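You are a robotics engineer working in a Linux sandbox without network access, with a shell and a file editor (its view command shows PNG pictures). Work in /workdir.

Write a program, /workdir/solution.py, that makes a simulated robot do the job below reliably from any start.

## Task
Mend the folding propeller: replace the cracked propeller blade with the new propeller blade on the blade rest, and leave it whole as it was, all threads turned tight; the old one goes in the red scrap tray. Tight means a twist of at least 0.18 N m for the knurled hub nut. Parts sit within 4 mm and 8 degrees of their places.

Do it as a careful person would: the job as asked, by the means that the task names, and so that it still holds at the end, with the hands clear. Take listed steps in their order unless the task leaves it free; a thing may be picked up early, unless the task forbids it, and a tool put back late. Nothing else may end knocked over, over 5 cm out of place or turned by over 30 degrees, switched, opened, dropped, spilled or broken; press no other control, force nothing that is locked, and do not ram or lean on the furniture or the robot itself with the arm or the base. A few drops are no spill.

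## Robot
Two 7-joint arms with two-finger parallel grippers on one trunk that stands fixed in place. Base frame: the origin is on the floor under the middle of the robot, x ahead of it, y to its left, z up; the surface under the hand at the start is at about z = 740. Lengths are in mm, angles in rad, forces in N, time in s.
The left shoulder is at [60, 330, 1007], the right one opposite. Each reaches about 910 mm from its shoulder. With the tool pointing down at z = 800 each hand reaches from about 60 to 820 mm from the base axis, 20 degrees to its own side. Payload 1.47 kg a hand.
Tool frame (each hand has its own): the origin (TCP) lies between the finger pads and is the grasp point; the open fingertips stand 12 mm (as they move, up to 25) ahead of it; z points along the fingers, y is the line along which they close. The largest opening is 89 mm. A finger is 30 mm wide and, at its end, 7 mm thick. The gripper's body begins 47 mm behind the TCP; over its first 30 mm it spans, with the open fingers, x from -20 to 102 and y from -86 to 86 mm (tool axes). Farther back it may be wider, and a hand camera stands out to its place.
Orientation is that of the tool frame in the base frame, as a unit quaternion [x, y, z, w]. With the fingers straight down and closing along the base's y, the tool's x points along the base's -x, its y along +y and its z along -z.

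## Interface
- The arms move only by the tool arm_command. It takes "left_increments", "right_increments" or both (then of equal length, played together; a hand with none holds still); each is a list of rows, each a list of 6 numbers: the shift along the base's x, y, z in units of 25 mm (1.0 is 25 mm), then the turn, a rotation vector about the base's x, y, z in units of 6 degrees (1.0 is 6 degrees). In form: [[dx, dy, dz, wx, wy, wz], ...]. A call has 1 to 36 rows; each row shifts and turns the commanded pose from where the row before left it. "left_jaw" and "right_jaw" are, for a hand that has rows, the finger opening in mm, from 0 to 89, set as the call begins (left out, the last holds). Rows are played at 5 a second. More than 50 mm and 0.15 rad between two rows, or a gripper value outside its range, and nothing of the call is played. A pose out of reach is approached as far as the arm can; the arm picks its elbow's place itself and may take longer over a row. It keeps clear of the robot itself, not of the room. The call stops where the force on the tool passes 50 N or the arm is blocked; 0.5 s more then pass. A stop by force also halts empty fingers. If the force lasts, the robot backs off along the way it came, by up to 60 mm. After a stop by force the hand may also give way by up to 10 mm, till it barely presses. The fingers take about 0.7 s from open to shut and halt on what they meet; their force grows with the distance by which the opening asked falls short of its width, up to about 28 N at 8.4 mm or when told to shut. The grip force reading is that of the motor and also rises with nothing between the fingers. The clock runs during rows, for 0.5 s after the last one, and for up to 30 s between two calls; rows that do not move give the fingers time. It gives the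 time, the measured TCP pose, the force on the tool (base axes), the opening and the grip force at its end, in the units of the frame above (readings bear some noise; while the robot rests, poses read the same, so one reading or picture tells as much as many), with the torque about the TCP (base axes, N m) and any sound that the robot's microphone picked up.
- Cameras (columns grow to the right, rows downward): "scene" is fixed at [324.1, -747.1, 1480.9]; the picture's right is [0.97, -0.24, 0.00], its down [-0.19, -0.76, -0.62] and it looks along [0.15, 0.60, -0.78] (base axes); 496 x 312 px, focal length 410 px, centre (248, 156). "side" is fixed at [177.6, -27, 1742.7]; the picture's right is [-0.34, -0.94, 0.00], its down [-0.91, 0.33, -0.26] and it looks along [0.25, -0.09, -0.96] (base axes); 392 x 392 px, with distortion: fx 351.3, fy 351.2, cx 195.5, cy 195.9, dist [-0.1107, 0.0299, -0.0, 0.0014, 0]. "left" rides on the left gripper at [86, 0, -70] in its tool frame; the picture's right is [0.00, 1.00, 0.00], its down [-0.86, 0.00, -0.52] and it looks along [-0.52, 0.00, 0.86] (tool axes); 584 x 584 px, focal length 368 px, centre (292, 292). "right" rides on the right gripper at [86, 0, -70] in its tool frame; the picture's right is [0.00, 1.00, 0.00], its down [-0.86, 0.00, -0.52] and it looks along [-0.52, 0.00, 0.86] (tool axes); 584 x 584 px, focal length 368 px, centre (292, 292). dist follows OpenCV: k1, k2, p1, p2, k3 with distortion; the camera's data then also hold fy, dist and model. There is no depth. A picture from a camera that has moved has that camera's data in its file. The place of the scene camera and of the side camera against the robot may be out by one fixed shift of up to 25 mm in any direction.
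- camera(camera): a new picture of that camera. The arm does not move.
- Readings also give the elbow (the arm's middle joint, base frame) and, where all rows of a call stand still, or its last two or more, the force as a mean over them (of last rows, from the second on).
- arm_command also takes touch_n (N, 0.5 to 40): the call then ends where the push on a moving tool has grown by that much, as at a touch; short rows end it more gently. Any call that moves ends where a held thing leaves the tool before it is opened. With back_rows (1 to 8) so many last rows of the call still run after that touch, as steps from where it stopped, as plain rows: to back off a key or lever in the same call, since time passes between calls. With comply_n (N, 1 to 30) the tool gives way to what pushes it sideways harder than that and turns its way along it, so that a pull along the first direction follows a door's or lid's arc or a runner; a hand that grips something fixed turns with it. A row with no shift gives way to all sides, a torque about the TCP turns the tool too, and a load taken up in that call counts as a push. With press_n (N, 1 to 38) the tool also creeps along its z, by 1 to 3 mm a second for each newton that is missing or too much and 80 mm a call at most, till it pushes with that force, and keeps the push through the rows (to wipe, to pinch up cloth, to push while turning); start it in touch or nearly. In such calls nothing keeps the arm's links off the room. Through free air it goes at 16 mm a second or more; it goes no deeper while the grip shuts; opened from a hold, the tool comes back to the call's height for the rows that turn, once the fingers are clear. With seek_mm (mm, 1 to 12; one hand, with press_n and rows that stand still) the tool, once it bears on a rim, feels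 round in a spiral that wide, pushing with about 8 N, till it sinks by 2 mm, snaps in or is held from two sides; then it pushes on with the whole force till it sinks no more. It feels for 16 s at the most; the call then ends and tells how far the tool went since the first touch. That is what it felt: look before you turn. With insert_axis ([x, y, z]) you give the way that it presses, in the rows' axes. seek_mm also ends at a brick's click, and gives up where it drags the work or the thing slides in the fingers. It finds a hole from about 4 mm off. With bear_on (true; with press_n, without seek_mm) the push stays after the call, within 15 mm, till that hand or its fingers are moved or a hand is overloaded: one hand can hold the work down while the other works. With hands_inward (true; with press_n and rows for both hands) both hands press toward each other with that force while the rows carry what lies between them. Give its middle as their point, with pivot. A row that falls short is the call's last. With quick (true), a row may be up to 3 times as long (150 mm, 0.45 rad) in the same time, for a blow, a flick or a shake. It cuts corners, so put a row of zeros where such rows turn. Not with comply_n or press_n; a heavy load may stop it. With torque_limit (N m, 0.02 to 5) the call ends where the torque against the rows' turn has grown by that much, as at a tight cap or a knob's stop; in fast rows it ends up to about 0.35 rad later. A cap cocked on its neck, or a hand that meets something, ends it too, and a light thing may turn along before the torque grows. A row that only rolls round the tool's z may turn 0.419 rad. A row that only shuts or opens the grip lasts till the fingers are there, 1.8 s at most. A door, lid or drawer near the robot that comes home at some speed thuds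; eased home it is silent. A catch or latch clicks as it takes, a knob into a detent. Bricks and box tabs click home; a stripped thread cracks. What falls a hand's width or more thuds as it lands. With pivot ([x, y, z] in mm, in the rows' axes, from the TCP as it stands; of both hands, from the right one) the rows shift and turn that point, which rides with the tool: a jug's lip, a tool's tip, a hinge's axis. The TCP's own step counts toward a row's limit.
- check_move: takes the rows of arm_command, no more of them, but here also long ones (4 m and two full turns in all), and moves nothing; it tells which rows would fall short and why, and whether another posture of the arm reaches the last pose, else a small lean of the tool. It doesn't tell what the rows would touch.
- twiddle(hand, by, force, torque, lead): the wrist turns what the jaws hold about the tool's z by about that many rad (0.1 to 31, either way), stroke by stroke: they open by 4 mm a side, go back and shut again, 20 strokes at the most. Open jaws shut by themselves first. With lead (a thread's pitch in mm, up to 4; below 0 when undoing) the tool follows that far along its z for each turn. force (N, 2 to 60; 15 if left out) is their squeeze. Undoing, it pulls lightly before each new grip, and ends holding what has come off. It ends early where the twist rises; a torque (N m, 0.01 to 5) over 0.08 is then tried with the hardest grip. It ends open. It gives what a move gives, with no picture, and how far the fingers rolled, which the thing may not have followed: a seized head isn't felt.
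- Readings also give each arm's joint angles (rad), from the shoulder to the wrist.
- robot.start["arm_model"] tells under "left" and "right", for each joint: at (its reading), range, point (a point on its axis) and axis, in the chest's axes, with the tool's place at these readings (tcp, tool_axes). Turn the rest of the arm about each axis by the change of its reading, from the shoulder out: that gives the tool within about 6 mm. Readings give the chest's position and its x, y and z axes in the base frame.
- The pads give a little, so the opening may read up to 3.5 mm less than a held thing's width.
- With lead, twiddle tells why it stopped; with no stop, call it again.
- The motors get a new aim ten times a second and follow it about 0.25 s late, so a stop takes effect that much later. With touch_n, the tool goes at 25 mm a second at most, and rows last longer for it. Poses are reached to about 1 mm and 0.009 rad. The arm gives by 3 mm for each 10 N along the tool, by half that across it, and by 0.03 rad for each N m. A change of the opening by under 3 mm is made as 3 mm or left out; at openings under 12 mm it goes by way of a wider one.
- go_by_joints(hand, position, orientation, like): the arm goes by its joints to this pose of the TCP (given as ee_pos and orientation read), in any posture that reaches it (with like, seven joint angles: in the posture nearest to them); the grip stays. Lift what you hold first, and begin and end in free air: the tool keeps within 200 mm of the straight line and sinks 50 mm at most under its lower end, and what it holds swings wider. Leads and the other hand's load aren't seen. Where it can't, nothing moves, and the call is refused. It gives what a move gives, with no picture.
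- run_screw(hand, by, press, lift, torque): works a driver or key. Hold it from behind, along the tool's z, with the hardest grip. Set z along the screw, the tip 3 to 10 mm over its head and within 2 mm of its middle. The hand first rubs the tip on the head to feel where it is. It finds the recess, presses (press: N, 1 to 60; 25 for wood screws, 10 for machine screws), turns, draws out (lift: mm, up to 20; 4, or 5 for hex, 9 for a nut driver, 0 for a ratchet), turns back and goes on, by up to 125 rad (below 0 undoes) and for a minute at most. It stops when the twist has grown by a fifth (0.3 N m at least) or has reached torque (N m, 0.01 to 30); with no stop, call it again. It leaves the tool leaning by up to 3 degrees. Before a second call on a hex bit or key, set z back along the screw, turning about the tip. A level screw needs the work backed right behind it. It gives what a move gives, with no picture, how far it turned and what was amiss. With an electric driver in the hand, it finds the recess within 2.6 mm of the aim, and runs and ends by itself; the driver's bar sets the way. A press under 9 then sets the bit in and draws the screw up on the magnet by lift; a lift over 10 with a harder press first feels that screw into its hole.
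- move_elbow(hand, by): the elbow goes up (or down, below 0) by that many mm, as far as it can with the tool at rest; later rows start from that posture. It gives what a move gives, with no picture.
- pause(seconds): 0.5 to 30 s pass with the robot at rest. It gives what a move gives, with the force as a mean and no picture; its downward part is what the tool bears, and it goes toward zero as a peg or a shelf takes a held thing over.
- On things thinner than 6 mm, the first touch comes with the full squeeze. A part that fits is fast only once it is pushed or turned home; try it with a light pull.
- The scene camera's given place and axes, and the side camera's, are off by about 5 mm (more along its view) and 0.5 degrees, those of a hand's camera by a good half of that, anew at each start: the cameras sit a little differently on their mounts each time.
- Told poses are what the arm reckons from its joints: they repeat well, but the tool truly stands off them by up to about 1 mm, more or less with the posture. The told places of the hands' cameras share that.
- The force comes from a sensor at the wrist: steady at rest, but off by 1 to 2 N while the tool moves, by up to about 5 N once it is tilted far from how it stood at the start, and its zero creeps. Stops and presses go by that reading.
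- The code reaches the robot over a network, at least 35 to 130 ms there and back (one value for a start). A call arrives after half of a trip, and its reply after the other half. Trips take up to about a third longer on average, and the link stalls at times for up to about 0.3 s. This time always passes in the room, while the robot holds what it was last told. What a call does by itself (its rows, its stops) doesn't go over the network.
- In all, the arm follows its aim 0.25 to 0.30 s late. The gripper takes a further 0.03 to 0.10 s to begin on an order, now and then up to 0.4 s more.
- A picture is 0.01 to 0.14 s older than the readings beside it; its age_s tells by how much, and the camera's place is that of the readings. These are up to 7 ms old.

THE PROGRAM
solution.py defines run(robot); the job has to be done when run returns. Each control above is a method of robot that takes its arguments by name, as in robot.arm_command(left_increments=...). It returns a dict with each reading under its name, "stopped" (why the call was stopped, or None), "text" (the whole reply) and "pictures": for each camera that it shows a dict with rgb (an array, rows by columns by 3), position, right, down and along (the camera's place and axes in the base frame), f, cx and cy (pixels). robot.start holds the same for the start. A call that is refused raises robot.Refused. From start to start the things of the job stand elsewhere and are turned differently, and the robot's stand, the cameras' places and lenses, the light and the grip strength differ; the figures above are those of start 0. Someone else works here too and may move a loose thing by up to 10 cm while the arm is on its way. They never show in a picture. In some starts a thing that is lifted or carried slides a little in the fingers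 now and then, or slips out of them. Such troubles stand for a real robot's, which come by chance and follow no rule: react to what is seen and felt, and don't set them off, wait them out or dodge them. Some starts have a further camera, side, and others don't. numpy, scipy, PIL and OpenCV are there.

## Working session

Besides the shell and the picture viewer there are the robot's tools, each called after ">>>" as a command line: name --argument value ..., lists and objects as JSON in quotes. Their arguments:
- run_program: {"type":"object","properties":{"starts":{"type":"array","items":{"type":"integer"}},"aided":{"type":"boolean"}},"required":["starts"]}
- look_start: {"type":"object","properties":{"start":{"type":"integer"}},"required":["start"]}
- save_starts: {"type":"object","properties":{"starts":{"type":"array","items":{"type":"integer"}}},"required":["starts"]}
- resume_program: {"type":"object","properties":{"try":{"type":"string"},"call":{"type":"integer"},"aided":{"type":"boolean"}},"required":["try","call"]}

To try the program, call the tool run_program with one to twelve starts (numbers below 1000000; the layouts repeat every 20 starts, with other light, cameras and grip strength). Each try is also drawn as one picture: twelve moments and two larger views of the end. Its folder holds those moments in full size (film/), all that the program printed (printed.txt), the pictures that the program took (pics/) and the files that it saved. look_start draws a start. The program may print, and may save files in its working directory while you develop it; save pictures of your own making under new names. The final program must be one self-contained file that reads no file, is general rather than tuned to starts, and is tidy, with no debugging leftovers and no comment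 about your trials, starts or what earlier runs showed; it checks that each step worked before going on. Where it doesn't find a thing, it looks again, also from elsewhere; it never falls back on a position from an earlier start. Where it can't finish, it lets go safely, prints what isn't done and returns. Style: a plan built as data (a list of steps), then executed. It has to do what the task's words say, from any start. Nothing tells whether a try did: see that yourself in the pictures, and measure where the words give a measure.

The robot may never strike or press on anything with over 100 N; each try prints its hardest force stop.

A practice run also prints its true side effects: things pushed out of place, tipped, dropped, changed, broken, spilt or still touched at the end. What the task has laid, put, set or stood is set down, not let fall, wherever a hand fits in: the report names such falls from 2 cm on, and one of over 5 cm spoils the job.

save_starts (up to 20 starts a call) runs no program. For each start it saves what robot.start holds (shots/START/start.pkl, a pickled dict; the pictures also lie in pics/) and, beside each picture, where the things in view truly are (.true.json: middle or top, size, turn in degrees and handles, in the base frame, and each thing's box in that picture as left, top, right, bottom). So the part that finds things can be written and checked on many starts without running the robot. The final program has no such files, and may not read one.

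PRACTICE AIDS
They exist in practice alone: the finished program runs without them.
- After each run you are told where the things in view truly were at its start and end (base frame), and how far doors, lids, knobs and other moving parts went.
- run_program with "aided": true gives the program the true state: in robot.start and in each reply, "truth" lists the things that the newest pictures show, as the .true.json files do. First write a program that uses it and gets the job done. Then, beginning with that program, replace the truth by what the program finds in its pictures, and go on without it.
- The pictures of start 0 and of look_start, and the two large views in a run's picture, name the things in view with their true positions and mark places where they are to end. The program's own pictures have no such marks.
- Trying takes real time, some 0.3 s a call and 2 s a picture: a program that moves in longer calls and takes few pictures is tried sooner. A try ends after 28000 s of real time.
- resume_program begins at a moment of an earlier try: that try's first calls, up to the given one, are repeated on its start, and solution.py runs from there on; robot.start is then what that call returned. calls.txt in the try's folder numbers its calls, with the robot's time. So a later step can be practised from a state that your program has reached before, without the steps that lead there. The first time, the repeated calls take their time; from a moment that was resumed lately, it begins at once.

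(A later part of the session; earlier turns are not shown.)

>>> run_program --starts '[78,79,80,81,82,83,84,85,86,87,88,97]'

```text
start 78: the program ran to its end; ended at 744 s after 218 calls; force stops 0; side effects: none; picture: runs/026_start78/film.png
truly, at the start (base frame, mm): motor stand middle [440.0, -259.0, 795.0], turned -127.0 degrees; propeller blade middle [260.0, -317.0, 753.0], turned -96.0 degrees; propeller blade middle [504.0, -174.0, 804.0], turned 53.0 degrees; blade clamp middle [440.0, -259.0, 817.0], turned -127.0 degrees; spinner cap middle [440.0, -259.0, 842.0], turned -127.0 degrees; cracked propeller blade middle [375.0, -344.0, 804.0], turned -127.0 degrees; red scrap tray top [284.0, 216.0, 744.0], turned -96.0 degrees; leaflet middle [724.0, -108.0, 873.0], turned -93.0 degrees; red scrap tray middle [284.0, 216.0, 755.0], turned -96.0 degrees; blade rest middle [259.0, -323.0, 751.0], turned -96.0 degrees; orange t-shirt middle [704.0, -558.0, 786.0], its own corners (two of the hem, then the upper outer ends) [[802.0, -601.0, 742.0], [770.0, -583.0, 741.0], [801.0, -519.0, 770.0], [800.0, -533.0, 744.0]], the middle of its top edge [645.0, -537.0, 819.0], 12% lying open
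truly, at the end (base frame, mm): motor stand middle [439.0, -260.0, 795.0], turned -127.0 degrees; propeller blade middle [375.0, -344.0, 804.0], turned -127.0 degrees; propeller blade middle [503.0, -174.0, 804.0], turned 54.0 degrees; blade clamp middle [440.0, -259.0, 817.0], turned -127.0 degrees; spinner cap middle [439.0, -260.0, 842.0], turned -127.0 degrees; cracked propeller blade middle [284.0, 216.0, 748.0], turned -95.0 degrees; red scrap tray top [284.0, 216.0, 744.0], turned -96.0 degrees; blade rest middle [259.0, -323.0, 751.0], turned -96.0 degrees; leaflet middle [724.0, -108.0, 873.0], turned -93.0 degrees
The propeller is mended, and the cracked blade is in the scrap tray.

start 79: the program ran to its end; ended at 572 s after 168 calls; force stops 1, the hardest at 53 N; side effects: none; picture: runs/026_start79/film.png
truly, at the start (base frame, mm): motor stand middle [541.0, -138.0, 795.0], turned -84.0 degrees; propeller blade middle [470.0, -413.0, 753.0], turned -73.0 degrees; propeller blade middle [530.0, -32.0, 804.0], turned 96.0 degrees; blade clamp middle [541.0, -138.0, 817.0], turned -84.0 degrees; spinner cap middle [541.0, -138.0, 842.0], turned -84.0 degrees; cracked propeller blade middle [551.0, -244.0, 804.0], turned -84.0 degrees; red scrap tray top [436.0, 139.0, 744.0], turned -100.0 degrees; blade rest middle [471.0, -419.0, 751.0], turned -73.0 degrees; red scrap tray middle [436.0, 139.0, 755.0], turned -100.0 degrees
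truly, at the end (base frame, mm): motor stand middle [541.0, -138.0, 795.0], turned -84.0 degrees; propeller blade middle [443.0, -752.0, 744.0], turned 80.0 degrees; propeller blade middle [530.0, -32.0, 800.0], turned 96.0 degrees; blade clamp middle [687.0, -85.0, 747.0], turned -174.0 degrees; knurled hub nut middle [461.0, -637.0, 747.0], turned -7.0 degrees; spinner cap middle [591.0, 108.0, 763.0], turned -144.0 degrees; cracked propeller blade middle [435.0, 136.0, 748.0], turned -100.0 degrees; red scrap tray top [436.0, 139.0, 744.0], turned -100.0 degrees
While trying to put the new blade on its pin: the new blade slipped out of the fingers.
While trying to put the new blade on its pin: something is in the way of the hand.
While trying to put the new blade on its pin: something lies where the new blade was to go.
While trying to put the new blade on its pin: something is in the way of the hand.
While trying to put the new blade on its pin: the hand fell short.
While trying to put the new blade on its pin: something lies where the new blade was to go.
While trying to put the new blade on its pin: the new blade slipped out of the fingers.
While trying to put the new blade on its pin: the hand was stopped (stopped in row 25 (right hand): the force on the tool passed its limit at 53 N (the readings are from after the stop); the commanded pose is now the measured one).
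While trying to take the hand clear: the hand fell short.
While trying to take the hand clear: the hand fell short.
Not done: put the new blade on its pin; set the new blade straight; set the other blade straight; put the blade clamp back; put the hub nut back and tighten it; snap the spinner cap back on.

start 80: the program ran to its end; ended at 761 s after 224 calls; force stops 0; side effects: none; picture: runs/026_start80/film.png
truly, at the start (base frame, mm): motor stand middle [456.0, -118.0, 795.0], turned -82.0 degrees; propeller blade middle [375.0, -393.0, 753.0], turned -88.0 degrees; propeller blade middle [441.0, -13.0, 804.0], turned 98.0 degrees; blade clamp middle [456.0, -118.0, 817.0], turned -82.0 degrees; spinner cap middle [456.0, -118.0, 842.0], turned -82.0 degrees; cracked propeller blade middle [470.0, -224.0, 804.0], turned -82.0 degrees; red scrap tray top [395.0, 152.0, 744.0], turned -78.0 degrees; leaflet middle [779.0, -247.0, 873.0], turned -90.0 degrees; blade rest middle [375.0, -398.0, 751.0], turned -88.0 degrees; red scrap tray middle [395.0, 152.0, 755.0], turned -78.0 degrees; orange t-shirt middle [804.0, -609.0, 786.0], its own corners (two of the hem, then the upper outer ends) [[902.0, -652.0, 742.0], [870.0, -633.0, 741.0], [900.0, -569.0, 770.0], [900.0, -583.0, 744.0]], the middle of its top edge [745.0, -587.0, 819.0], 12% lying open
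truly, at the end (base frame, mm): motor stand middle [455.0, -118.0, 795.0], turned -82.0 degrees; propeller blade middle [469.0, -224.0, 804.0], turned -83.0 degrees; propeller blade middle [441.0, -13.0, 804.0], turned 98.0 degrees; blade clamp middle [456.0, -118.0, 817.0], turned -82.0 degrees; spinner cap middle [455.0, -118.0, 842.0], turned -82.0 degrees; cracked propeller blade middle [386.0, 158.0, 748.0], turned -81.0 degrees; red scrap tray top [395.0, 152.0, 744.0], turned -78.0 degrees; red scrap tray middle [395.0, 152.0, 755.0], turned -78.0 degrees; leaflet middle [779.0, -247.0, 873.0], turned -90.0 degrees; blade rest middle [375.0, -398.0, 751.0], turned -88.0 degrees
The propeller is mended, and the cracked blade is in the scrap tray.

start 81: the program ran to its end; ended at 738 s after 217 calls; force stops 0; side effects: none; picture: runs/026_start81/film.png
truly, at the start (base frame, mm): motor stand middle [540.0, -175.0, 795.0], turned -70.0 degrees; propeller blade middle [334.0, -400.0, 751.0], turned -89.0 degrees; propeller blade middle [504.0, -75.0, 804.0], turned 110.0 degrees; blade clamp middle [540.0, -175.0, 817.0], turned -70.0 degrees; spinner cap middle [540.0, -175.0, 842.0], turned -70.0 degrees; cracked propeller blade middle [576.0, -275.0, 804.0], turned -70.0 degrees; red scrap tray top [316.0, 225.0, 744.0], turned -85.0 degrees; blade rest middle [369.0, -362.0, 751.0], turned -103.0 degrees; red scrap tray middle [316.0, 225.0, 755.0], turned -85.0 degrees; leaflet middle [756.0, -106.0, 873.0], turned -91.0 degrees
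truly, at the end (base frame, mm): motor stand middle [540.0, -175.0, 795.0], turned -70.0 degrees; propeller blade middle [577.0, -275.0, 804.0], turned -70.0 degrees; propeller blade middle [504.0, -75.0, 804.0], turned 110.0 degrees; blade clamp middle [541.0, -175.0, 817.0], turned -70.0 degrees; spinner cap middle [540.0, -175.0, 842.0], turned -70.0 degrees; cracked propeller blade middle [317.0, 223.0, 748.0], turned -85.0 degrees; red scrap tray top [316.0, 225.0, 744.0], turned -85.0 degrees; leaflet middle [756.0, -106.0, 873.0], turned -91.0 degrees; blade rest middle [368.0, -363.0, 751.0], turned -102.0 degrees
The propeller is mended, and the cracked blade is in the scrap tray.

start 82: the program ran to its end; ended at 744 s after 215 calls; force stops 0; side effects: none; picture: runs/026_start82/film.png
truly, at the start (base frame, mm): motor stand middle [343.0, -52.0, 795.0], turned -106.0 degrees; propeller blade middle [330.0, -268.0, 753.0], turned -99.0 degrees; propeller blade middle [372.0, 51.0, 804.0], turned 74.0 degrees; blade clamp middle [343.0, -52.0, 817.0], turned -106.0 degrees; spinner cap middle [343.0, -52.0, 842.0], turned -106.0 degrees; cracked propeller blade middle [314.0, -154.0, 804.0], turned -106.0 degrees; red scrap tray top [347.0, 217.0, 744.0], turned -80.0 degrees; red scrap tray middle [347.0, 217.0, 755.0], turned -80.0 degrees; blade rest middle [328.0, -274.0, 751.0], turned -99.0 degrees; leaflet middle [761.0, -41.0, 873.0], turned -95.0 degrees
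truly, at the end (base frame, mm): motor stand middle [343.0, -52.0, 795.0], turned -106.0 degrees; propeller blade middle [315.0, -154.0, 804.0], turned -105.0 degrees; propeller blade middle [372.0, 50.0, 804.0], turned 74.0 degrees; blade clamp middle [343.0, -52.0, 817.0], turned -106.0 degrees; spinner cap middle [343.0, -52.0, 842.0], turned -106.0 degrees; cracked propeller blade middle [346.0, 225.0, 748.0], turned -80.0 degrees; red scrap tray top [347.0, 217.0, 744.0], turned -80.0 degrees; blade rest middle [328.0, -274.0, 751.0], turned -99.0 degrees; red scrap tray middle [347.0, 217.0, 755.0], turned -80.0 degrees; leaflet middle [761.0, -41.0, 873.0], turned -95.0 degrees
The propeller is mended, and the cracked blade is in the scrap tray.

start 83: the program ran to its end; ended at 746 s after 221 calls; force stops 0; side effects: none; picture: runs/026_start83/film.png
truly, at the start (base frame, mm): motor stand middle [414.0, -230.0, 795.0], turned -87.0 degrees; propeller blade middle [406.0, -477.0, 753.0], turned -116.0 degrees; propeller blade middle [409.0, -124.0, 804.0], turned 93.0 degrees; blade clamp middle [414.0, -231.0, 817.0], turned -87.0 degrees; spinner cap middle [414.0, -230.0, 842.0], turned -87.0 degrees; cracked propeller blade middle [419.0, -337.0, 804.0], turned -87.0 degrees; red scrap tray top [362.0, 43.0, 744.0], turned -87.0 degrees; blade rest middle [403.0, -482.0, 751.0], turned -116.0 degrees; red scrap tray middle [362.0, 43.0, 755.0], turned -87.0 degrees
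truly, at the end (base frame, mm): motor stand middle [414.0, -231.0, 795.0], turned -87.0 degrees; propeller blade middle [419.0, -337.0, 804.0], turned -87.0 degrees; propeller blade middle [410.0, -125.0, 804.0], turned 92.0 degrees; blade clamp middle [414.0, -230.0, 817.0], turned -87.0 degrees; spinner cap middle [414.0, -231.0, 842.0], turned -87.0 degrees; cracked propeller blade middle [363.0, 32.0, 748.0], turned -88.0 degrees; red scrap tray top [362.0, 43.0, 744.0], turned -87.0 degrees; blade rest middle [403.0, -482.0, 751.0], turned -116.0 degrees; red scrap tray middle [362.0, 43.0, 755.0], turned -87.0 degrees; leaflet middle [787.0, -344.0, 873.0], turned -95.0 degrees
The propeller is mended, and the cracked blade is in the scrap tray.

start 84: the program ran to its end; ended at 752 s after 224 calls; force stops 0; side effects: none; picture: runs/026_start84/film.png
truly, at the start (base frame, mm): motor stand middle [334.0, -205.0, 795.0], turned -100.0 degrees; propeller blade middle [291.0, -423.0, 753.0], turned -61.0 degrees; propeller blade middle [353.0, -101.0, 804.0], turned 80.0 degrees; blade clamp middle [334.0, -205.0, 817.0], turned -100.0 degrees; spinner cap middle [334.0, -205.0, 842.0], turned -100.0 degrees; cracked propeller blade middle [315.0, -310.0, 804.0], turned -100.0 degrees; red scrap tray top [286.0, 43.0, 744.0], turned -97.0 degrees; red scrap tray middle [286.0, 43.0, 755.0], turned -97.0 degrees; blade rest middle [293.0, -428.0, 751.0], turned -61.0 degrees; leaflet middle [700.0, -228.0, 873.0], turned -110.0 degrees
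truly, at the end (base frame, mm): motor stand middle [334.0, -206.0, 795.0], turned -100.0 degrees; propeller blade middle [315.0, -310.0, 804.0], turned -100.0 degrees; propeller blade middle [353.0, -101.0, 804.0], turned 80.0 degrees; blade clamp middle [334.0, -206.0, 817.0], turned -101.0 degrees; spinner cap middle [334.0, -206.0, 842.0], turned -101.0 degrees; cracked propeller blade middle [286.0, 41.0, 748.0], turned -97.0 degrees; red scrap tray top [286.0, 43.0, 744.0], turned -97.0 degrees; blade rest middle [293.0, -428.0, 751.0], turned -61.0 degrees; red scrap tray middle [286.0, 43.0, 755.0], turned -97.0 degrees; leaflet middle [700.0, -228.0, 873.0], turned -110.0 degrees
The propeller is mended, and the cracked blade is in the scrap tray.

start 85: the program ran to its end; ended at 765 s after 227 calls; force stops 0; side effects: none; picture: runs/026_start85/film.png
truly, at the start (base frame, mm): motor stand middle [506.0, -180.0, 795.0], turned -89.0 degrees; propeller blade middle [276.0, -357.0, 753.0], turned -106.0 degrees; propeller blade middle [504.0, -74.0, 804.0], turned 91.0 degrees; blade clamp middle [506.0, -180.0, 817.0], turned -89.0 degrees; spinner cap middle [506.0, -180.0, 842.0], turned -89.0 degrees; cracked propeller blade middle [507.0, -287.0, 804.0], turned -89.0 degrees; red scrap tray top [273.0, 174.0, 744.0], turned -97.0 degrees; leaflet middle [739.0, -90.0, 873.0], turned -88.0 degrees; red scrap tray middle [273.0, 174.0, 755.0], turned -97.0 degrees; chequered cloth middle [738.0, 269.0, 768.0], its own corners [[625.0, 327.0, 747.0], [640.0, 249.0, 743.0], [801.0, 146.0, 749.0], [891.0, 263.0, 756.0]], 20% lying open; blade rest middle [274.0, -362.0, 751.0], turned -106.0 degrees
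truly, at the end (base frame, mm): motor stand middle [505.0, -180.0, 795.0], turned -89.0 degrees; propeller blade middle [508.0, -287.0, 804.0], turned -89.0 degrees; propeller blade middle [504.0, -74.0, 804.0], turned 91.0 degrees; blade clamp middle [506.0, -180.0, 817.0], turned -89.0 degrees; spinner cap middle [505.0, -180.0, 842.0], turned -177.0 degrees; cracked propeller blade middle [277.0, 162.0, 748.0], turned -93.0 degrees; red scrap tray top [273.0, 174.0, 744.0], turned -97.0 degrees; leaflet middle [739.0, -90.0, 873.0], turned -88.0 degrees; blade rest middle [273.0, -362.0, 751.0], turned -106.0 degrees
The propeller is mended, and the cracked blade is in the scrap tray.

start 86: the program ran to its end; ended at 757 s after 219 calls; force stops 0; side effects: none; picture: runs/026_start86/film.png
truly, at the start (base frame, mm): motor stand middle [598.0, -174.0, 795.0], turned -103.0 degrees; propeller blade middle [348.0, -337.0, 744.0], turned -120.0 degrees; propeller blade middle [622.0, -70.0, 804.0], turned 77.0 degrees; blade clamp middle [598.0, -174.0, 817.0], turned -103.0 degrees; spinner cap middle [598.0, -174.0, 842.0], turned -103.0 degrees; cracked propeller blade middle [573.0, -278.0, 804.0], turned -103.0 degrees; red scrap tray top [388.0, 74.0, 744.0], turned -90.0 degrees; blade rest middle [400.0, -463.0, 751.0], turned -115.0 degrees; red scrap tray middle [388.0, 74.0, 755.0], turned -90.0 degrees
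truly, at the end (base frame, mm): motor stand middle [598.0, -174.0, 795.0], turned -103.0 degrees; propeller blade middle [573.0, -277.0, 804.0], turned -103.0 degrees; propeller blade middle [622.0, -70.0, 804.0], turned 77.0 degrees; blade clamp middle [598.0, -174.0, 817.0], turned -103.0 degrees; spinner cap middle [598.0, -174.0, 842.0], turned -103.0 degrees; cracked propeller blade middle [390.0, 72.0, 748.0], turned -89.0 degrees; red scrap tray top [388.0, 74.0, 744.0], turned -90.0 degrees; leaflet middle [817.0, -291.0, 873.0], turned -96.0 degrees; red scrap tray middle [388.0, 74.0, 755.0], turned -90.0 degrees; blade rest middle [400.0, -463.0, 751.0], turned -115.0 degrees
The propeller is mended, and the cracked blade is in the scrap tray.

start 87: the program ran to its end; ended at 756 s after 226 calls; force stops 0; side effects: none; picture: runs/026_start87/film.png
truly, at the start (base frame, mm): motor stand middle [384.0, -132.0, 795.0], turned -103.0 degrees; propeller blade middle [407.0, -381.0, 753.0], turned -92.0 degrees; propeller blade middle [408.0, -29.0, 804.0], turned 77.0 degrees; blade clamp middle [384.0, -132.0, 817.0], turned -103.0 degrees; spinner cap middle [384.0, -132.0, 842.0], turned -103.0 degrees; cracked propeller blade middle [359.0, -236.0, 804.0], turned -103.0 degrees; red scrap tray top [392.0, 135.0, 744.0], turned -70.0 degrees; blade rest middle [406.0, -387.0, 751.0], turned -92.0 degrees; red scrap tray middle [392.0, 135.0, 755.0], turned -70.0 degrees; leaflet middle [833.0, -235.0, 873.0], turned -97.0 degrees
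truly, at the end (base frame, mm): motor stand middle [384.0, -133.0, 795.0], turned -103.0 degrees; propeller blade middle [360.0, -236.0, 804.0], turned -103.0 degrees; propeller blade middle [408.0, -29.0, 804.0], turned 77.0 degrees; blade clamp middle [384.0, -132.0, 817.0], turned -104.0 degrees; spinner cap middle [384.0, -133.0, 842.0], turned -104.0 degrees; cracked propeller blade middle [380.0, 140.0, 748.0], turned -78.0 degrees; red scrap tray top [392.0, 135.0, 744.0], turned -70.0 degrees; blade rest middle [407.0, -386.0, 751.0], turned -93.0 degrees; red scrap tray middle [392.0, 135.0, 755.0], turned -70.0 degrees
The propeller is mended, and the cracked blade is in the scrap tray.

start 88: the program ran to its end; ended at 756 s after 228 calls; force stops 0; side effects: none; picture: runs/026_start88/film.png
truly, at the start (base frame, mm): motor stand middle [432.0, -351.0, 795.0], turned -44.0 degrees; propeller blade middle [288.0, -494.0, 753.0], turned -90.0 degrees; propeller blade middle [355.0, -277.0, 804.0], turned 136.0 degrees; blade clamp middle [432.0, -351.0, 817.0], turned -44.0 degrees; spinner cap middle [432.0, -351.0, 842.0], turned -44.0 degrees; cracked propeller blade middle [509.0, -424.0, 804.0], turned -44.0 degrees; red scrap tray top [297.0, 36.0, 744.0], turned -84.0 degrees; red scrap tray middle [297.0, 36.0, 755.0], turned -84.0 degrees; blade rest middle [288.0, -500.0, 751.0], turned -90.0 degrees; chequered cloth middle [738.0, 119.0, 768.0], its own corners [[625.0, 177.0, 747.0], [640.0, 99.0, 743.0], [801.0, -4.0, 749.0], [891.0, 113.0, 756.0]], 20% lying open; leaflet middle [746.0, -313.0, 873.0], turned -96.0 degrees
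truly, at the end (base frame, mm): motor stand middle [431.0, -351.0, 795.0], turned -44.0 degrees; propeller blade middle [509.0, -423.0, 804.0], turned -43.0 degrees; propeller blade middle [354.0, -278.0, 804.0], turned 137.0 degrees; blade clamp middle [432.0, -351.0, 817.0], turned -44.0 degrees; spinner cap middle [431.0, -351.0, 842.0], turned -44.0 degrees; cracked propeller blade middle [299.0, 35.0, 748.0], turned -84.0 degrees; red scrap tray top [297.0, 36.0, 744.0], turned -84.0 degrees; blade rest middle [288.0, -500.0, 751.0], turned -90.0 degrees; leaflet middle [746.0, -313.0, 873.0], turned -96.0 degrees
The propeller is mended, and the cracked blade is in the scrap tray.

start 97: the program ran to its end; ended at 722 s after 215 calls; force stops 0; side effects: none; picture: runs/026_start97/film.png
truly, at the start (base frame, mm): motor stand middle [495.0, 53.0, 795.0], turned -90.0 degrees; propeller blade middle [296.0, -372.0, 753.0], turned -63.0 degrees; propeller blade middle [496.0, 159.0, 804.0], turned 90.0 degrees; blade clamp middle [495.0, 53.0, 817.0], turned -90.0 degrees; spinner cap middle [495.0, 53.0, 842.0], turned -90.0 degrees; cracked propeller blade middle [495.0, -54.0, 804.0], turned -90.0 degrees; red scrap tray top [265.0, 173.0, 744.0], turned -86.0 degrees; red scrap tray middle [265.0, 173.0, 755.0], turned -86.0 degrees; leaflet middle [741.0, -102.0, 873.0], turned -79.0 degrees
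truly, at the end (base frame, mm): motor stand middle [495.0, 53.0, 795.0], turned -90.0 degrees; propeller blade middle [495.0, -54.0, 804.0], turned -90.0 degrees; propeller blade middle [494.0, 159.0, 804.0], turned 91.0 degrees; blade clamp middle [496.0, 53.0, 817.0], turned -90.0 degrees; spinner cap middle [495.0, 53.0, 842.0], turned -90.0 degrees; cracked propeller blade middle [266.0, 162.0, 748.0], turned -86.0 degrees; red scrap tray top [265.0, 173.0, 744.0], turned -86.0 degrees; leaflet middle [741.0, -102.0, 873.0], turned -79.0 degrees; red scrap tray middle [265.0, 173.0, 755.0], turned -86.0 degrees; chequered cloth middle [738.0, 269.0, 768.0], its own corners [[625.0, 327.0, 747.0], [640.0, 249.0, 743.0], [801.0, 145.0, 749.0], [891.0, 263.0, 756.0]], 20% lying open
The propeller is mended, and the cracked blade is in the scrap tray.
```

```bash
cd /workdir && wc -l dev/vis.py dev/ctl.py && cat dev/ctl.py
```

```text
  484 dev/vis.py
  792 dev/ctl.py
 1276 total


# ------------------------------------------------------------------------------------ arm

SHOULDER, LEFT_SHOULDER = np.array([60.0, -330.0]), pose(60, 330)
CARRY = 915.0           # the hand's height on its way: what it holds then clears the hub
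TURNING_X = 430.0       # on this line a held blade swings clear of the robot and the table's back
WRIST_GAP = 15          # the wrist cannot point the hand's x this nearly away from the shoulder
STILL = [0.0] * 6


class Trouble(Exception):
    """Something did not go as planned; the step may be tried again."""


class FellShort(Trouble):
    """The arm does not reach as far as it was sent."""


def polar(H):
    """The distance and the bearing of a pose from the shoulder."""
    dx, dy = H[:2, 3] - SHOULDER
    return np.hypot(dx, dy), np.degrees(np.arctan2(dy, dx))


def reach_at(z):
    return 64 + np.sqrt(645 ** 2 - (z - 760) ** 2)


def workable(H):
    """Whether the hand can come down to this pose from its carrying height."""
    distance, bearing = polar(H)
    return (140 < distance < reach_at(CARRY) and abs(wrap(yaw_of(H) - bearing)) > WRIST_GAP
            and apart(H, LEFT_SHOULDER) > 170)


def within_reach(H):
    """The upright pose nearest to H that the hand can take."""
    distance, bearing = polar(H)
    wrist = np.clip((yaw_of(H) - bearing) % 360, WRIST_GAP, 360 - WRIST_GAP)
    return pose(*SHOULDER, H[2, 3], bearing) @ pose(np.clip(distance, 200, reach_at(H[2, 3])), yaw=wrist)


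def rows_between(start, end, step, turn=None):
    """Rows that go straight from start to end while the yaw changes by turn, or the short way."""
    if turn is None:
        turn = wrap(yaw_of(end) - yaw_of(start))
    shift = end[:3, 3] - start[:3, 3]
    lean, last_lean = (offset(levelled(H), H) for H in (start, end))
    count = int(max(np.linalg.norm(shift) / step, (abs(turn) + np.linalg.norm(last_lean - lean)) / 8)) + 1
    attitudes = Rotation.from_matrix(
        [moved(pose(yaw=yaw_of(start) + share * turn), lean + share * (last_lean - lean))[:3, :3]
         for share in np.linspace(0, 1, count + 1)])
    spins = np.degrees((attitudes[1:] * attitudes[:-1].inv()).as_rotvec())
    return np.c_[np.tile(shift / count / 25, (count, 1)), spins / 6].tolist() + [STILL]


class Arm:
    """The right arm with its fingers and its camera."""

    def __init__(self, robot):
        self.robot, self.reading = robot, dict(robot.start)
        self.aim = self.hand                         # the pose that the arm was last told
        self.held = None                             # the part in the fingers
        self.mount, self.tint = np.zeros(6), None    # the camera's error of place, and its colour cast
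        self.sounds = ''

    def pose_of(self, side):
        H = pose(*self.reading[side + '_ee_pos'])
        H[:3, :3] = Rotation.from_quat(self.reading[side + '_orientation']).as_matrix() @ TOOL_TO_HAND
        return H

    @property
    def hand(self):
        return self.pose_of('right')

    @property
    def opening(self):
        return self.reading['right_width']

    @property
    def carrying_height(self):
        """The height of the hand at which all that hangs from it clears the hub."""
        return np.clip(CARRY + self.held.hang - 38, CARRY, 1000) if self.held else CARRY

    def call(self, control, **arguments):
        """Use one of the robot's controls. Returns why it stopped early, if it did."""
        try:
            reply = getattr(self.robot, control)(**arguments)
        except self.robot.Refused as refusal:
            raise Trouble(f'{control} was refused: {refusal}') from refusal
        self.reading.update(reply)
        self.sounds += ''.join(line for line in reply['text'].splitlines() if line.startswith('heard'))
        stopped = reply.get('stopped') or ''
        if self.held and ('left the tool' in stopped or self.opening < 1):
            part, self.held, self.aim = self.held, None, self.hand
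            part.place = None
            raise Trouble(f'the {part.name} slipped out of the fingers')
        return stopped

    def play(self, rows, side='right', **options):
        for first in range(0, len(rows), 36):
            stopped = self.call('arm_command', **{side + '_increments': rows[first:first + 36]}, **options)
            if stopped:
                return stopped
        return ''

    def swing_to(self, target, like, side='right'):
        """Go to target by the joints, into the posture nearest to like."""
        orientation = Rotation.from_matrix(target[:3, :3] @ TOOL_TO_HAND).as_quat()
        self.call('go_by_joints', hand=side, position=target[:3, 3].tolist(),
                  orientation=orientation.tolist(), like=like)
        self.aim = self.hand

    def move(self, target, step=35, turn=None, opening=None):
        """Go straight to target through free air."""
        options = {} if opening is None else {'right_jaw': opening}
        stopped = self.play(rows_between(self.aim, target, step, turn), **options)
        miss = offset(target, self.hand)
        if stopped or np.abs(miss).max() > 4:
            self.aim = self.hand
            raise Trouble(f'the hand was stopped ({stopped})') if stopped else FellShort('the hand fell short')
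        self.aim = moved(target, 0.3 * miss)

    def feel(self, z, touch, step=5):
        """Go straight up or down to height z, but end at a push of touch N. Returns whether it did."""
        stopped = self.play(rows_between(self.aim, at_height(self.aim, z), step), touch_n=touch)
        if not stopped and abs(self.hand[2, 3] - z) > touch / 2 + 4:
            self.aim = self.hand
            raise FellShort('the hand fell short')
        self.aim = at_height(self.aim, self.hand[2, 3] if stopped else z)
        return bool(stopped)

    def rise(self, z):
        if self.aim[2, 3] < z - 1:
            self.move(at_height(self.aim, z), step=15)

    def turn_to(self, target):
        """The change of yaw that takes the hand to target without passing the wrist's limit."""
        here, there = polar(self.aim)[1], polar(target)[1]
        wrist = 180 - np.degrees(self.reading['right_joint angles'][6])
        wrist += wrap(yaw_of(self.aim) - here - wrist)
        return (yaw_of(target) - there) % 360 - wrist + there - here

    def travel(self, target, opening=None):
        """Go to target: up, across, and feeling the way down."""
        z, turn = target[2, 3], self.turn_to(target)
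        if apart(self.aim, target) < 10 and abs(turn) < 10:
            self.rise(z)
            height = self.aim[2, 3]
        else:
            self.rise(self.carrying_height)
            height = max(self.carrying_height, z)
        if self.held and abs(turn) > 45:
            first, second = (within_reach(pose(TURNING_X, H[1, 3], height, yaw_of(H))) for H in (self.aim, target))
            self.move(first, turn=wrap(yaw_of(first) - yaw_of(self.aim)))
            self.move(second, turn=self.turn_to(second))
            turn = self.turn_to(target)
        self.move(at_height(target, height), turn=turn, opening=opening)
        if z < height - 1 and self.feel(z, touch=10):
            raise Trouble('something is in the way of the hand')

    def set_opening(self, opening):
        if self.play([STILL] * 3, right_jaw=opening):
            self.aim = self.hand

    def twiddle(self, **arguments):
        stopped = self.call('twiddle', hand='right', **arguments)
        self.aim = self.hand
        return stopped

    def look(self):
        self.call('camera', camera='right')
        view = View(self.reading['pictures']['right'], self.hand, self.opening, self.mount, self.tint)
        self.tint = view.tint
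        return view

    def look_from(self, target, opening=89):
        self.travel(target, None if self.held else opening)
        return self.look()

    def glance_from(self, target):
        """A picture from as near to target as the hand gets."""
        try:
            return self.look_from(within_reach(target))
        except FellShort:
            return self.look()


# ---------------------------------------------------------------------------------- parts

BAND = np.array([[x, y, 7] for x in range(44, 55, 2) for y in range(-6, 7, 3)])   # red on the cracked blade
# Points on top of the stand: its foot, the block on that, the motor, the hub's plate, the pins and the shaft.
STAND_TOPS = np.r_[plane_grid((-80, 81), (-55, 56), 12, 10).reshape(-1, 3),
                   np.r_[oval(13, 7, 1, 40, 12) + [0, 43, 0, 0, 0, 0], circle(30, 50, 24), oval(38, 22, 19, 58, 24),
                         circle(3, 78, 4, PIN_RADIUS), circle(3, 78, 4, -PIN_RADIUS), circle(3, 110, 4)][:, :3]]
TRAY_RIM = oval(115, 45, 6, 30, 200)[:, :3]
TRAY_FLOOR = 4
BODY = (-102, 20, 86, 47)            # the gripper's body as a box: x from and to, half of y, its bottom

# A way to grip a part: how far along it, the hand's yaw on it, the TCP's height over its underside
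# and its width there. A spare hold only serves to get the part out of an awkward place.
Hold = namedtuple('Hold', 'along turn depth width spare', defaults=[False])


@dataclass(eq=False)
class Part:
    """A part of the propeller: how it is handled, and where it is."""
    name: str
    shape: Shape
    seat: np.ndarray                 # its place in the stand's frame
    height: float
    holds: list
    entry: float                     # it first meets the hub this high over its seat
    home: float                      # once it is lower than this over its seat, it has gone on
    touch: float                     # the push with which it is put on, in N
    lying: tuple                     # how far it may be rolled, pitched and yawed where it lies
    swaying: tuple                   # the same in the fingers
    cracked: bool = False

    def __post_init__(self):
        self.place = None                           # where it was last seen lying
        self.hold = self.holds[0]
        self.grip = pose(z=-self.hold.depth)        # its pose in the hand's frame
        self.missed = []                            # the holds that have failed since one last worked

    @property
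    def opening(self):
        return min(self.hold.width + 16, 89)

    @property
    def is_round(self):
        return len(self.shape.yaws) == 1

    @property
    def hang(self):
        """How far under the TCP the held part, or else the fingers, reach."""
        return max(-apply(self.grip, flat(self.shape.plan, 0))[:, 2].min(), fingertips(self.hold.width))

    @property
    def sits_well(self):
        return not self.hold.spare and tilt_of(self.grip) < 8 and self.grip[2, 3] > -self.hold.depth - 12

    def matches(self, view, X):
        """Whether what lies at X has this part's colours. Bare metal may have any, as it mirrors."""
        if self.shape is BLADE:
            red = view.share('red', apply(X, BAND))
            return red > 0.15 if self.cracked else red < 0.5
        return self.shape is NUT or colour_share(self.shape, X, view) > 0.3

    def hand_at(self, place, hold):
        """The upright pose of the hand that has this hold on the part lying at this place."""
        x, y, z = apply(place, [hold.along, 0, 6])
        return pose(x, y, max(z - 6 + hold.depth, TABLE + fingertips(hold.width)), yaw_of(place) + hold.turn)

    def hand_for(self, place):
        """The hand's pose that puts the held part there."""
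        return place @ inverse(self.grip)

    def held_boxes(self):
        """The room that the hand takes with the part in it."""
        x, y, _ = apply(self.grip, flat(self.shape.plan, 0)).T
        return hand_boxes(self.hold) + [(x.min(), x.max(), np.abs(y).max(), -self.hold.depth)]

    def tops(self):
        return apply(self.place, flat(self.shape.plan, self.height))


def round_holds(depth, width):
    return [Hold(0, turn, depth, width) for turn in sorted(range(-150, 181, 30), key=abs)]


def blade(name, seat, cracked=False):
    holds = [Hold(0, turn, 26.5, 23) for turn in (0, 180)]
    holds += [Hold(along, turn, 16, 31, spare=True) for along in (80, 55, 105, 130) for turn in (0, 180)]
    return Part(name, BLADE, seat, 12, holds, entry=20, home=5, touch=6, lying=(7, 3, 4), swaying=(4, 3, 4),
                cracked=cracked)


def hand_boxes(hold):
    """The room that the hand takes, opened for this hold, as boxes like BODY that reach upward."""
    half = hold.width / 2 + 8
    return [BODY, (-20, 20, half + 33, 22), (-15, 15, half + 13, -fingertips(hold.width))]


def gap(H, boxes, points):
    """The least distance from the points to the boxes of a hand at H; below 0 if some are inside."""
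    x, y, z = apply(inverse(H), points).T
    return min(np.max([back - x, x - front, np.abs(y) - half, bottom - z], axis=0).min()
               for back, front, half, bottom in boxes)


def outline(box):
    """Points round a box, seen from above."""
    back, front, half, _ = box
    return oval((front - back) / 2, half, 1, 0, 28)[:, :3] + [(front + back) / 2, 0, 0]


def turned_like(X, yaw):
    """X or X turned half round, whichever has its yaw nearer to the given one."""
    return X if abs(wrap(yaw_of(X) - yaw)) <= 90 else X @ pose(yaw=180)


# ------------------------------------------------------------------------------------ job

LEFT_HAND_ASIDE = pose(100, 700, 1150, 60)
LEFT_SHOULDER_BACK = [1.5, 0.3, -2.95, 1.8, 0, 1.6, 2.7]
ELBOW_UP = [0, -0.3, 0, 1.9, 0, 1.4, -1.57]
OVERVIEWS = [pose(430, -30, 1100, -90), pose(430, -336, 1100, -90), pose(430, 80, 1100, 90)]
SEARCH_SPOTS = [(430, -330), (430, -110), (400, 110), (400, -550), (610, -410), (600, -190)]
# The hand's poses in the stand's frame from which the stand and the camera's mount are measured.
STAND_VIEWS = [pose(0, 0, 260, 180), pose(0, 0, 190, 180), pose(0, 0, 170, -90),
               pose(-90, 0, 250), pose(30, 0, 250), pose(0, 0, 165)]
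HOVER = 55              # the hand has a last look at a part from this high over its grip
OVER_HUB = 893.0        # the hand's height for a last look at the hub with a part in the fingers
SEEN = 0.6              # the support from which a thing counts as seen
# Where a part is tried on its seat, one place after the other.
POKES = [pose()] * 2 + [pose(yaw=a) @ pose(r, yaw=-a) for r, count in ((1.1, 6), (2.2, 10))
                        for a in np.arange(count) * 360 / count]


class Job:
    """What is known of the work place, and the actions that the plan is made of."""

    def __init__(self, robot):
        self.arm = Arm(robot)
        self.cap = Part('spinner cap', CAP, pose(z=78), 47, round_holds(28, 44),
                        entry=21, home=3, touch=8, lying=(1, 1, 0), swaying=(1, 3, 0))
        self.nut = Part('hub nut', NUT, pose(z=84), 15, round_holds(27, 26),
                        entry=26, home=16, touch=4, lying=(1, 1, 0), swaying=(1, 3, 0))
        self.clamp = Part('blade clamp', CLAMP, pose(z=70), 14,
                          [Hold(0, 0, 25, 44), Hold(0, 180, 25, 44),
< truncated lines 337-488 >
... on_hub(self, place):
        return apart(place, self.stand) < 50 and place[2, 3] > TABLE + 50

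    def on_axis(self, part, place):
        """Whether a part at this place sits upright on its own shaft or pin."""
        return self.on_hub(place) and apart(place, self.stand @ part.seat) < 3 and tilt_of(place) < 12

    def is_on(self, part):
        low = part.place[2, 3] < TABLE + part.seat[2, 3] + part.home
        snapped = self.arm.sounds.rfind('snap') > self.arm.sounds.rfind('pop')
        return self.on_axis(part, part.place) and low and (snapped or part is not self.cap)

    def is_off(self, part):
        return part.place[2, 3] < TABLE + 4 and tilt_of(part.place) < 8

    def is_in_tray(self, part):
        x, y, z = apply(inverse(self.tray) @ part.place, flat(part.shape.plan, 0)).T
        return np.abs(x).max() < 118 and np.abs(y).max() < 48 and z.mean() < 20

    # Handling parts

    def reach_for(self, part):
        """Bring the open fingers down round the part."""
        grip = self.plan_grip(part, part.place)
        part.missed.append(part.hold)
        self.arm.travel(raised(grip, HOVER), part.opening)
        if self.arm.feel(grip[2, 3], touch=8):
            if self.arm.aim[2, 3] > grip[2, 3] + 9:
                raise Trouble(f'the fingers met something over the {part.name}')
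            self.arm.move(raised(self.arm.aim, 1.5))

    def let_go(self, part):
        self.arm.held = None
        self.arm.set_opening(part.opening)

    def take(self, part):
        """Grip the part, lift it, and see how it sits in the fingers."""
        arm = self.arm
        self.reach_for(part)
        relative = inverse(arm.hand) @ part.place
        yaw, pitch, roll = Rotation.from_matrix(relative[:3, :3]).as_euler('ZYX', degrees=True)
        on_edge = abs(roll) > 45
        part.grip = pose(relative[0, 3], 0, relative[2, 3], *((0, 0) if part.is_round else (yaw, pitch)), 90 * on_edge)
        if part is self.nut and self.is_on(part):
            self.unscrew()
        else:
            arm.set_opening(0)
        if not (1 if part.hold.spare or on_edge else part.hold.width - 9) < arm.opening < part.hold.width + 5:
            self.let_go(part)
            raise Trouble(f'the fingers did not close on the {part.name}')
        arm.held = part
        if arm.feel(arm.aim[2, 3] + part.entry + 4, touch=30 if part is self.cap else 15, step=3):
            self.let_go(part)
            raise Trouble(f'the {part.name} is stuck')
        part.missed.clear()
        arm.rise(arm.carrying_height)
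        if not (part.hold.spare or on_edge):
            self.measure_grip(part, arm.look())

    def unscrew(self):
        """Get the nut off its thread and into the fingers. High up, it may be lying loose already."""
        arm, nut = self.arm, self.nut
        if nut.place[2, 3] > TABLE + nut.seat[2, 3] + 4:
            arm.set_opening(0)
            if not arm.feel(arm.aim[2, 3] + 6, touch=5, step=2):
                return
        self.spin_nut(lambda stopped: arm.opening < nut.hold.width + 4, by=-25, lead=-1.0, force=20, torque=0.6)

    def spin_nut(self, finished, **how):
        """Turn the nut with the fingers, kept upright on the shaft, until finished says so."""
        arm, lowest = self.arm, self.stand @ raised(self.nut.seat, self.nut.hold.depth)
        for _ in range(6):
            if finished(arm.twiddle(**how)):
                return
            self.let_go(self.nut)
            arm.move(pose(*lowest[:2, 3], max(arm.aim[2, 3], lowest[2, 3]), yaw_of(arm.aim)))
        raise Trouble('the hub nut turns without getting anywhere')

    def lay(self, part, H, floor):
        """Lower the held part under the hand's pose H till it rests on the floor, and let go of it."""
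        arm = self.arm
        arm.travel(at_height(H, floor + part.hang + 20))
        arm.feel(floor + fingertips(part.hold.width) - 8, touch=3, step=2)
        if arm.hand[2, 3] > floor + part.hang + 11:
            raise Trouble(f'something lies where the {part.name} was to go')
        part.place = at_height(levelled(arm.hand @ part.grip), floor)
        self.let_go(part)

    def set_aside(self, part):
        """Lay the held part on bare table, near by and with room for the hand."""
        spots, boxes = self.table.grid[::3, ::3].reshape(-1, 3), part.held_boxes()
        low, high = np.concatenate([outline(box) for box in boxes[2:]]), outline(BODY)
        options = []
        for turn in range(-150, 181, 30):
            H = pose(yaw=yaw_of(self.stand) + turn)
            swing = abs(self.arm.turn_to(pose(*self.arm.aim[:3, 3]) @ H))
            room, headroom = (self.table.clearance(spots[:, None] + apply(H, p)).min(1) for p in (low, high))
            merit = (5 * np.minimum(room, 40) + 8 * np.minimum(headroom, 12)
                     - 0.2 * np.linalg.norm(spots[:, :2] - self.arm.aim[:2, 3], axis=1) - 0.1 * swing)
            options += [(merit[k], *spots[k], yaw_of(H)) for k in np.flatnonzero(room > 12)]
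        obstacles = np.vstack([self.obstacles(part)] + self.used_spots)
        for _, *spot in sorted(options, reverse=True):
            H = raised(pose(*spot), fingertips(part.hold.width))
            if workable(H) and gap(H, boxes, obstacles) > 24:
                self.used_spots.append([*spot[:2], TABLE + 30])
                return self.lay(part, H, TABLE)
        raise Trouble(f'there is no room on the table for the {part.name}')

    def tray_spot(self, part):
        """The hand's pose in the tray at which it and the held blade have most room."""
        places = [self.tray @ pose(0, y, TRAY_FLOOR, way + yaw) @ pose(x) for way in (0, 180)
                  for yaw in (-8, -4, 0, 4, 8) for x in (-88, -78, -68) for y in range(-16, 17, 4)]
        rim, obstacles, boxes = apply(self.tray, TRAY_RIM), self.obstacles(part), part.held_boxes()

        def merit(H):
            return (3 * min(gap(H, boxes, rim), 4) + min(gap(H, boxes, obstacles), 12)
                    - 0.02 * abs(self.arm.turn_to(H)) + 100 * workable(H))

        return max((place @ inverse(levelled(part.grip)) for place in places), key=merit)

    def scrap(self, part):
        """Lay the held blade in the tray."""
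        view = self.arm.look_from(at_height(self.tray_spot(part), CARRY))
        tray, score = fit(TRAY, [view], self.tray, [2, 2, 0, 0, 0, 1], rounds=0, needed=0.3)
        self.tray = tray if score > SEEN else self.locate('scrap tray', TRAY, yaw_of(tray))
        self.measure_grip(part, view)
        self.lay(part, self.tray_spot(part), TABLE + TRAY_FLOOR)

    def seat_for(self, part):
        """The held part's seat, turned so that the hand can get there."""
        if not part.sits_well:
            raise Trouble(f'the {part.name} has slid in the fingers')
        for turn in (0,) if part.shape is BLADE else (0, 180):
            seat = self.stand @ part.seat @ pose(yaw=turn)
            if workable(part.hand_for(seat)):
                return seat
        raise Trouble(f'the {part.name} cannot be put on the way it is held')

    def put_on(self, part):
        """Lower the held part gently on to its seat, trying all round it until it goes on."""
        arm = self.arm
        for poke in POKES:
            view = arm.look_from(at_height(part.hand_for(self.seat_for(part)), OVER_HUB))
            self.measure_grip(part, view)
            self.check_stand(view)
            target = part.hand_for(self.seat_for(part) @ poke)
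            z = target[2, 3]
            arm.travel(at_height(target, OVER_HUB))
            if not arm.feel(z + part.entry + 4, touch=8):
                arm.feel(z - 4, part.touch, step=1.5)
            if arm.hand[2, 3] < z + part.home:
                part.place = self.stand @ part.seat
                for push in (18, 30) if part is self.cap else ():
                    if not self.is_on(part):
                        arm.feel(z - 10, push, step=1)
                return self.let_go(part)
        raise Trouble(f'the {part.name} does not go on')

    # The steps

    def get_ready(self):
        left = self.arm.pose_of('left')
        if self.arm.play(rows_between(left, LEFT_HAND_ASIDE, 35), side='left'):
            raise Trouble('the left arm did not get out of the way')
        self.arm.swing_to(LEFT_HAND_ASIDE, LEFT_SHOULDER_BACK, side='left')
        self.arm.swing_to(OVERVIEWS[1], ELBOW_UP)

    def measure_stand(self):
        """Find the stand, then measure its place together with the camera's, and see which blade is cracked."""
        arm = self.arm
        arm.mount = np.zeros(6)
        self.overviews = [arm.glance_from(vantage) for vantage in OVERVIEWS]
        guess = self.locate('motor stand', WHOLE_STAND, -90, self.overviews)
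        views = [arm.glance_from(guess @ vantage) for vantage in STAND_VIEWS]
        far = [view for view in views if view.hand[2, 3] > 960]
        delta = np.zeros(12)
        for some, reach in ((far, 16), (views, 10), (views + self.overviews, 4)):
            delta = adjust(WHOLE_STAND, some, guess, [5, 5, 0, 0, 0, 3, 3, 3, 3, 0.25, 0.25, 0.25], delta, reach)
        stand, arm.mount = moved(guess, delta[:6]), delta[6:]
        views, self.overviews = ([view.remounted(arm.mount) for view in some] for some in (views, self.overviews))
        if np.mean([support(WHOLE_STAND, stand, view) for view in views]) < 0.55:
            raise Trouble('the views of the stand do not agree')
        sides = [stand, stand @ pose(yaw=180)]
        red = [np.mean([view.share('red', apply(X @ self.old.seat, BAND)) for view in views]) for X in sides]
        if abs(red[0] - red[1]) < 0.2:
            raise Trouble('it is not clear which blade is cracked')
        self.stand = sides[np.argmax(red)]
        for part in self.parts:
            part.place = None if part is self.new else self.stand @ part.seat

    def survey(self):
        """Map the bare table, and find the tray and the new blade."""
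        self.table = TableMap(self.overviews)
        self.tray = self.locate('scrap tray', TRAY, -90, self.overviews[::-1])
        leads = [lead for view in self.overviews for lead in self.sightings(self.new, [view])]
        self.new.place, _ = max(leads, key=lambda lead: lead[1], default=(None, 0))
        self.find(self.new)

    def bring(self, part, deliver, arrived):
        """Take the part from wherever it is and deliver it, until it is seen to have arrived."""
        self.find(part)
        for _ in range(4):
            if arrived(part):
                return
            self.take(part)
            (deliver if part.sits_well else self.set_aside)(part)
            self.find(part)
        if not arrived(part):
            raise Trouble(f'the {part.name} does not stay where it is put')

    def fold(self, part, angle):
        """Turn a blade on its pin till it stands at this angle from straight out."""
        for _ in range(4):
            self.bring(part, self.put_on, self.is_on)
            goal = self.stand @ part.seat @ pose(yaw=angle)
            error = wrap(yaw_of(part.place) - yaw_of(goal))
            if abs(error) < 2:
                return
            self.reach_for(part)
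            self.arm.set_opening(0)
            grip = inverse(self.arm.hand) @ part.place
            try:
                self.arm.move(self.arm.aim @ pose(yaw=-error))
            finally:
                part.place = self.arm.hand @ grip
                self.let_go(part)
            part.missed.clear()
        raise Trouble(f'the {part.name} does not stay as it is turned')

    def clear_tray(self):
        """Fold the other blade aside if it hangs where the hand has to go down into the tray."""
        H = self.tray_spot(self.old)
        if gap(H, self.old.held_boxes(), self.other.tops()) < 4:
            self.fold(self.other, -35 * np.sign(offset(self.stand @ self.other.seat, H)[1]))

    def tighten(self, nut):
        self.bring(nut, self.put_on, self.is_on)
        self.reach_for(nut)
        self.spin_nut(lambda stopped: 'rose to the torque' in stopped, by=25, lead=1.0, force=15, torque=0.3)
        self.let_go(nut)
        nut.place, nut.missed = self.stand @ nut.seat, []
        self.find(nut)
        if np.abs(offset(self.stand @ nut.seat, nut.place)[:3]).max() > 2.5:
            raise Trouble('the hub nut is tight, but not down on the clamp')

    def recover(self):
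        """Empty the hand, and bring the elbow up again if it has wandered off and cramps the arm."""
        if self.arm.held:
            self.set_aside(self.arm.held)
        if abs(self.arm.reading['right_joint angles'][2]) > 1:
            self.withdraw()
            self.arm.swing_to(OVERVIEWS[1], ELBOW_UP)

    def withdraw(self):
        if self.arm.held:
            self.set_aside(self.arm.held)
        self.arm.rise(CARRY)
        self.arm.move(within_reach(at_height(self.arm.aim, max(self.arm.aim[2, 3], 1000))), opening=89)


# ----------------------------------------------------------------------------------- plan

Step = namedtuple('Step', 'words action arguments', defaults=[()])
ATTEMPTS = 8


def make_plan(job):
    aside, scrapped, on_hub = (job.set_aside, job.is_off), (job.scrap, job.is_in_tray), (job.put_on, job.is_on)
    return [
        Step('get the arms ready', job.get_ready),
        Step('find the propeller', job.measure_stand),
        Step('look the table over', job.survey),
        Step('pull off the spinner cap', job.bring, (job.cap, *aside)),
        Step('undo the hub nut', job.bring, (job.nut, *aside)),
        Step('lift off the blade clamp', job.bring, (job.clamp, *aside)),
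        Step('make room over the scrap tray', job.clear_tray),
        Step('put the cracked blade in the scrap tray', job.bring, (job.old, *scrapped)),
        Step('put the new blade on its pin', job.bring, (job.new, *on_hub)),
        Step('set the new blade straight', job.fold, (job.new, 0)),
        Step('set the other blade straight', job.fold, (job.other, 0)),
        Step('put the blade clamp back', job.bring, (job.clamp, *on_hub)),
        Step('put the hub nut back and tighten it', job.tighten, (job.nut,)),
        Step('snap the spinner cap back on', job.bring, (job.cap, *on_hub)),
        Step('take the hand clear', job.withdraw),
    ]


def carry_out(job, step):
    """Try a step, each time with an empty hand, until it works. Returns whether it did."""
    for attempt in range(ATTEMPTS):
        try:
            if attempt:
                job.recover()
            step.action(*step.arguments)
            return True
        except Trouble as trouble:
            print(f'While trying to {step.words}: {trouble}.')
    return False


def run(robot):
    job = Job(robot)
    plan = make_plan(job)
    for number, step in enumerate(plan):
        if not carry_out(job, step):
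            carry_out(job, plan[-1])
            print('Not done: ' + '; '.join(left.words for left in plan[number:-1] or [step]) + '.')
            return
    print('The propeller is mended, and the cracked blade is in the scrap tray.')
```

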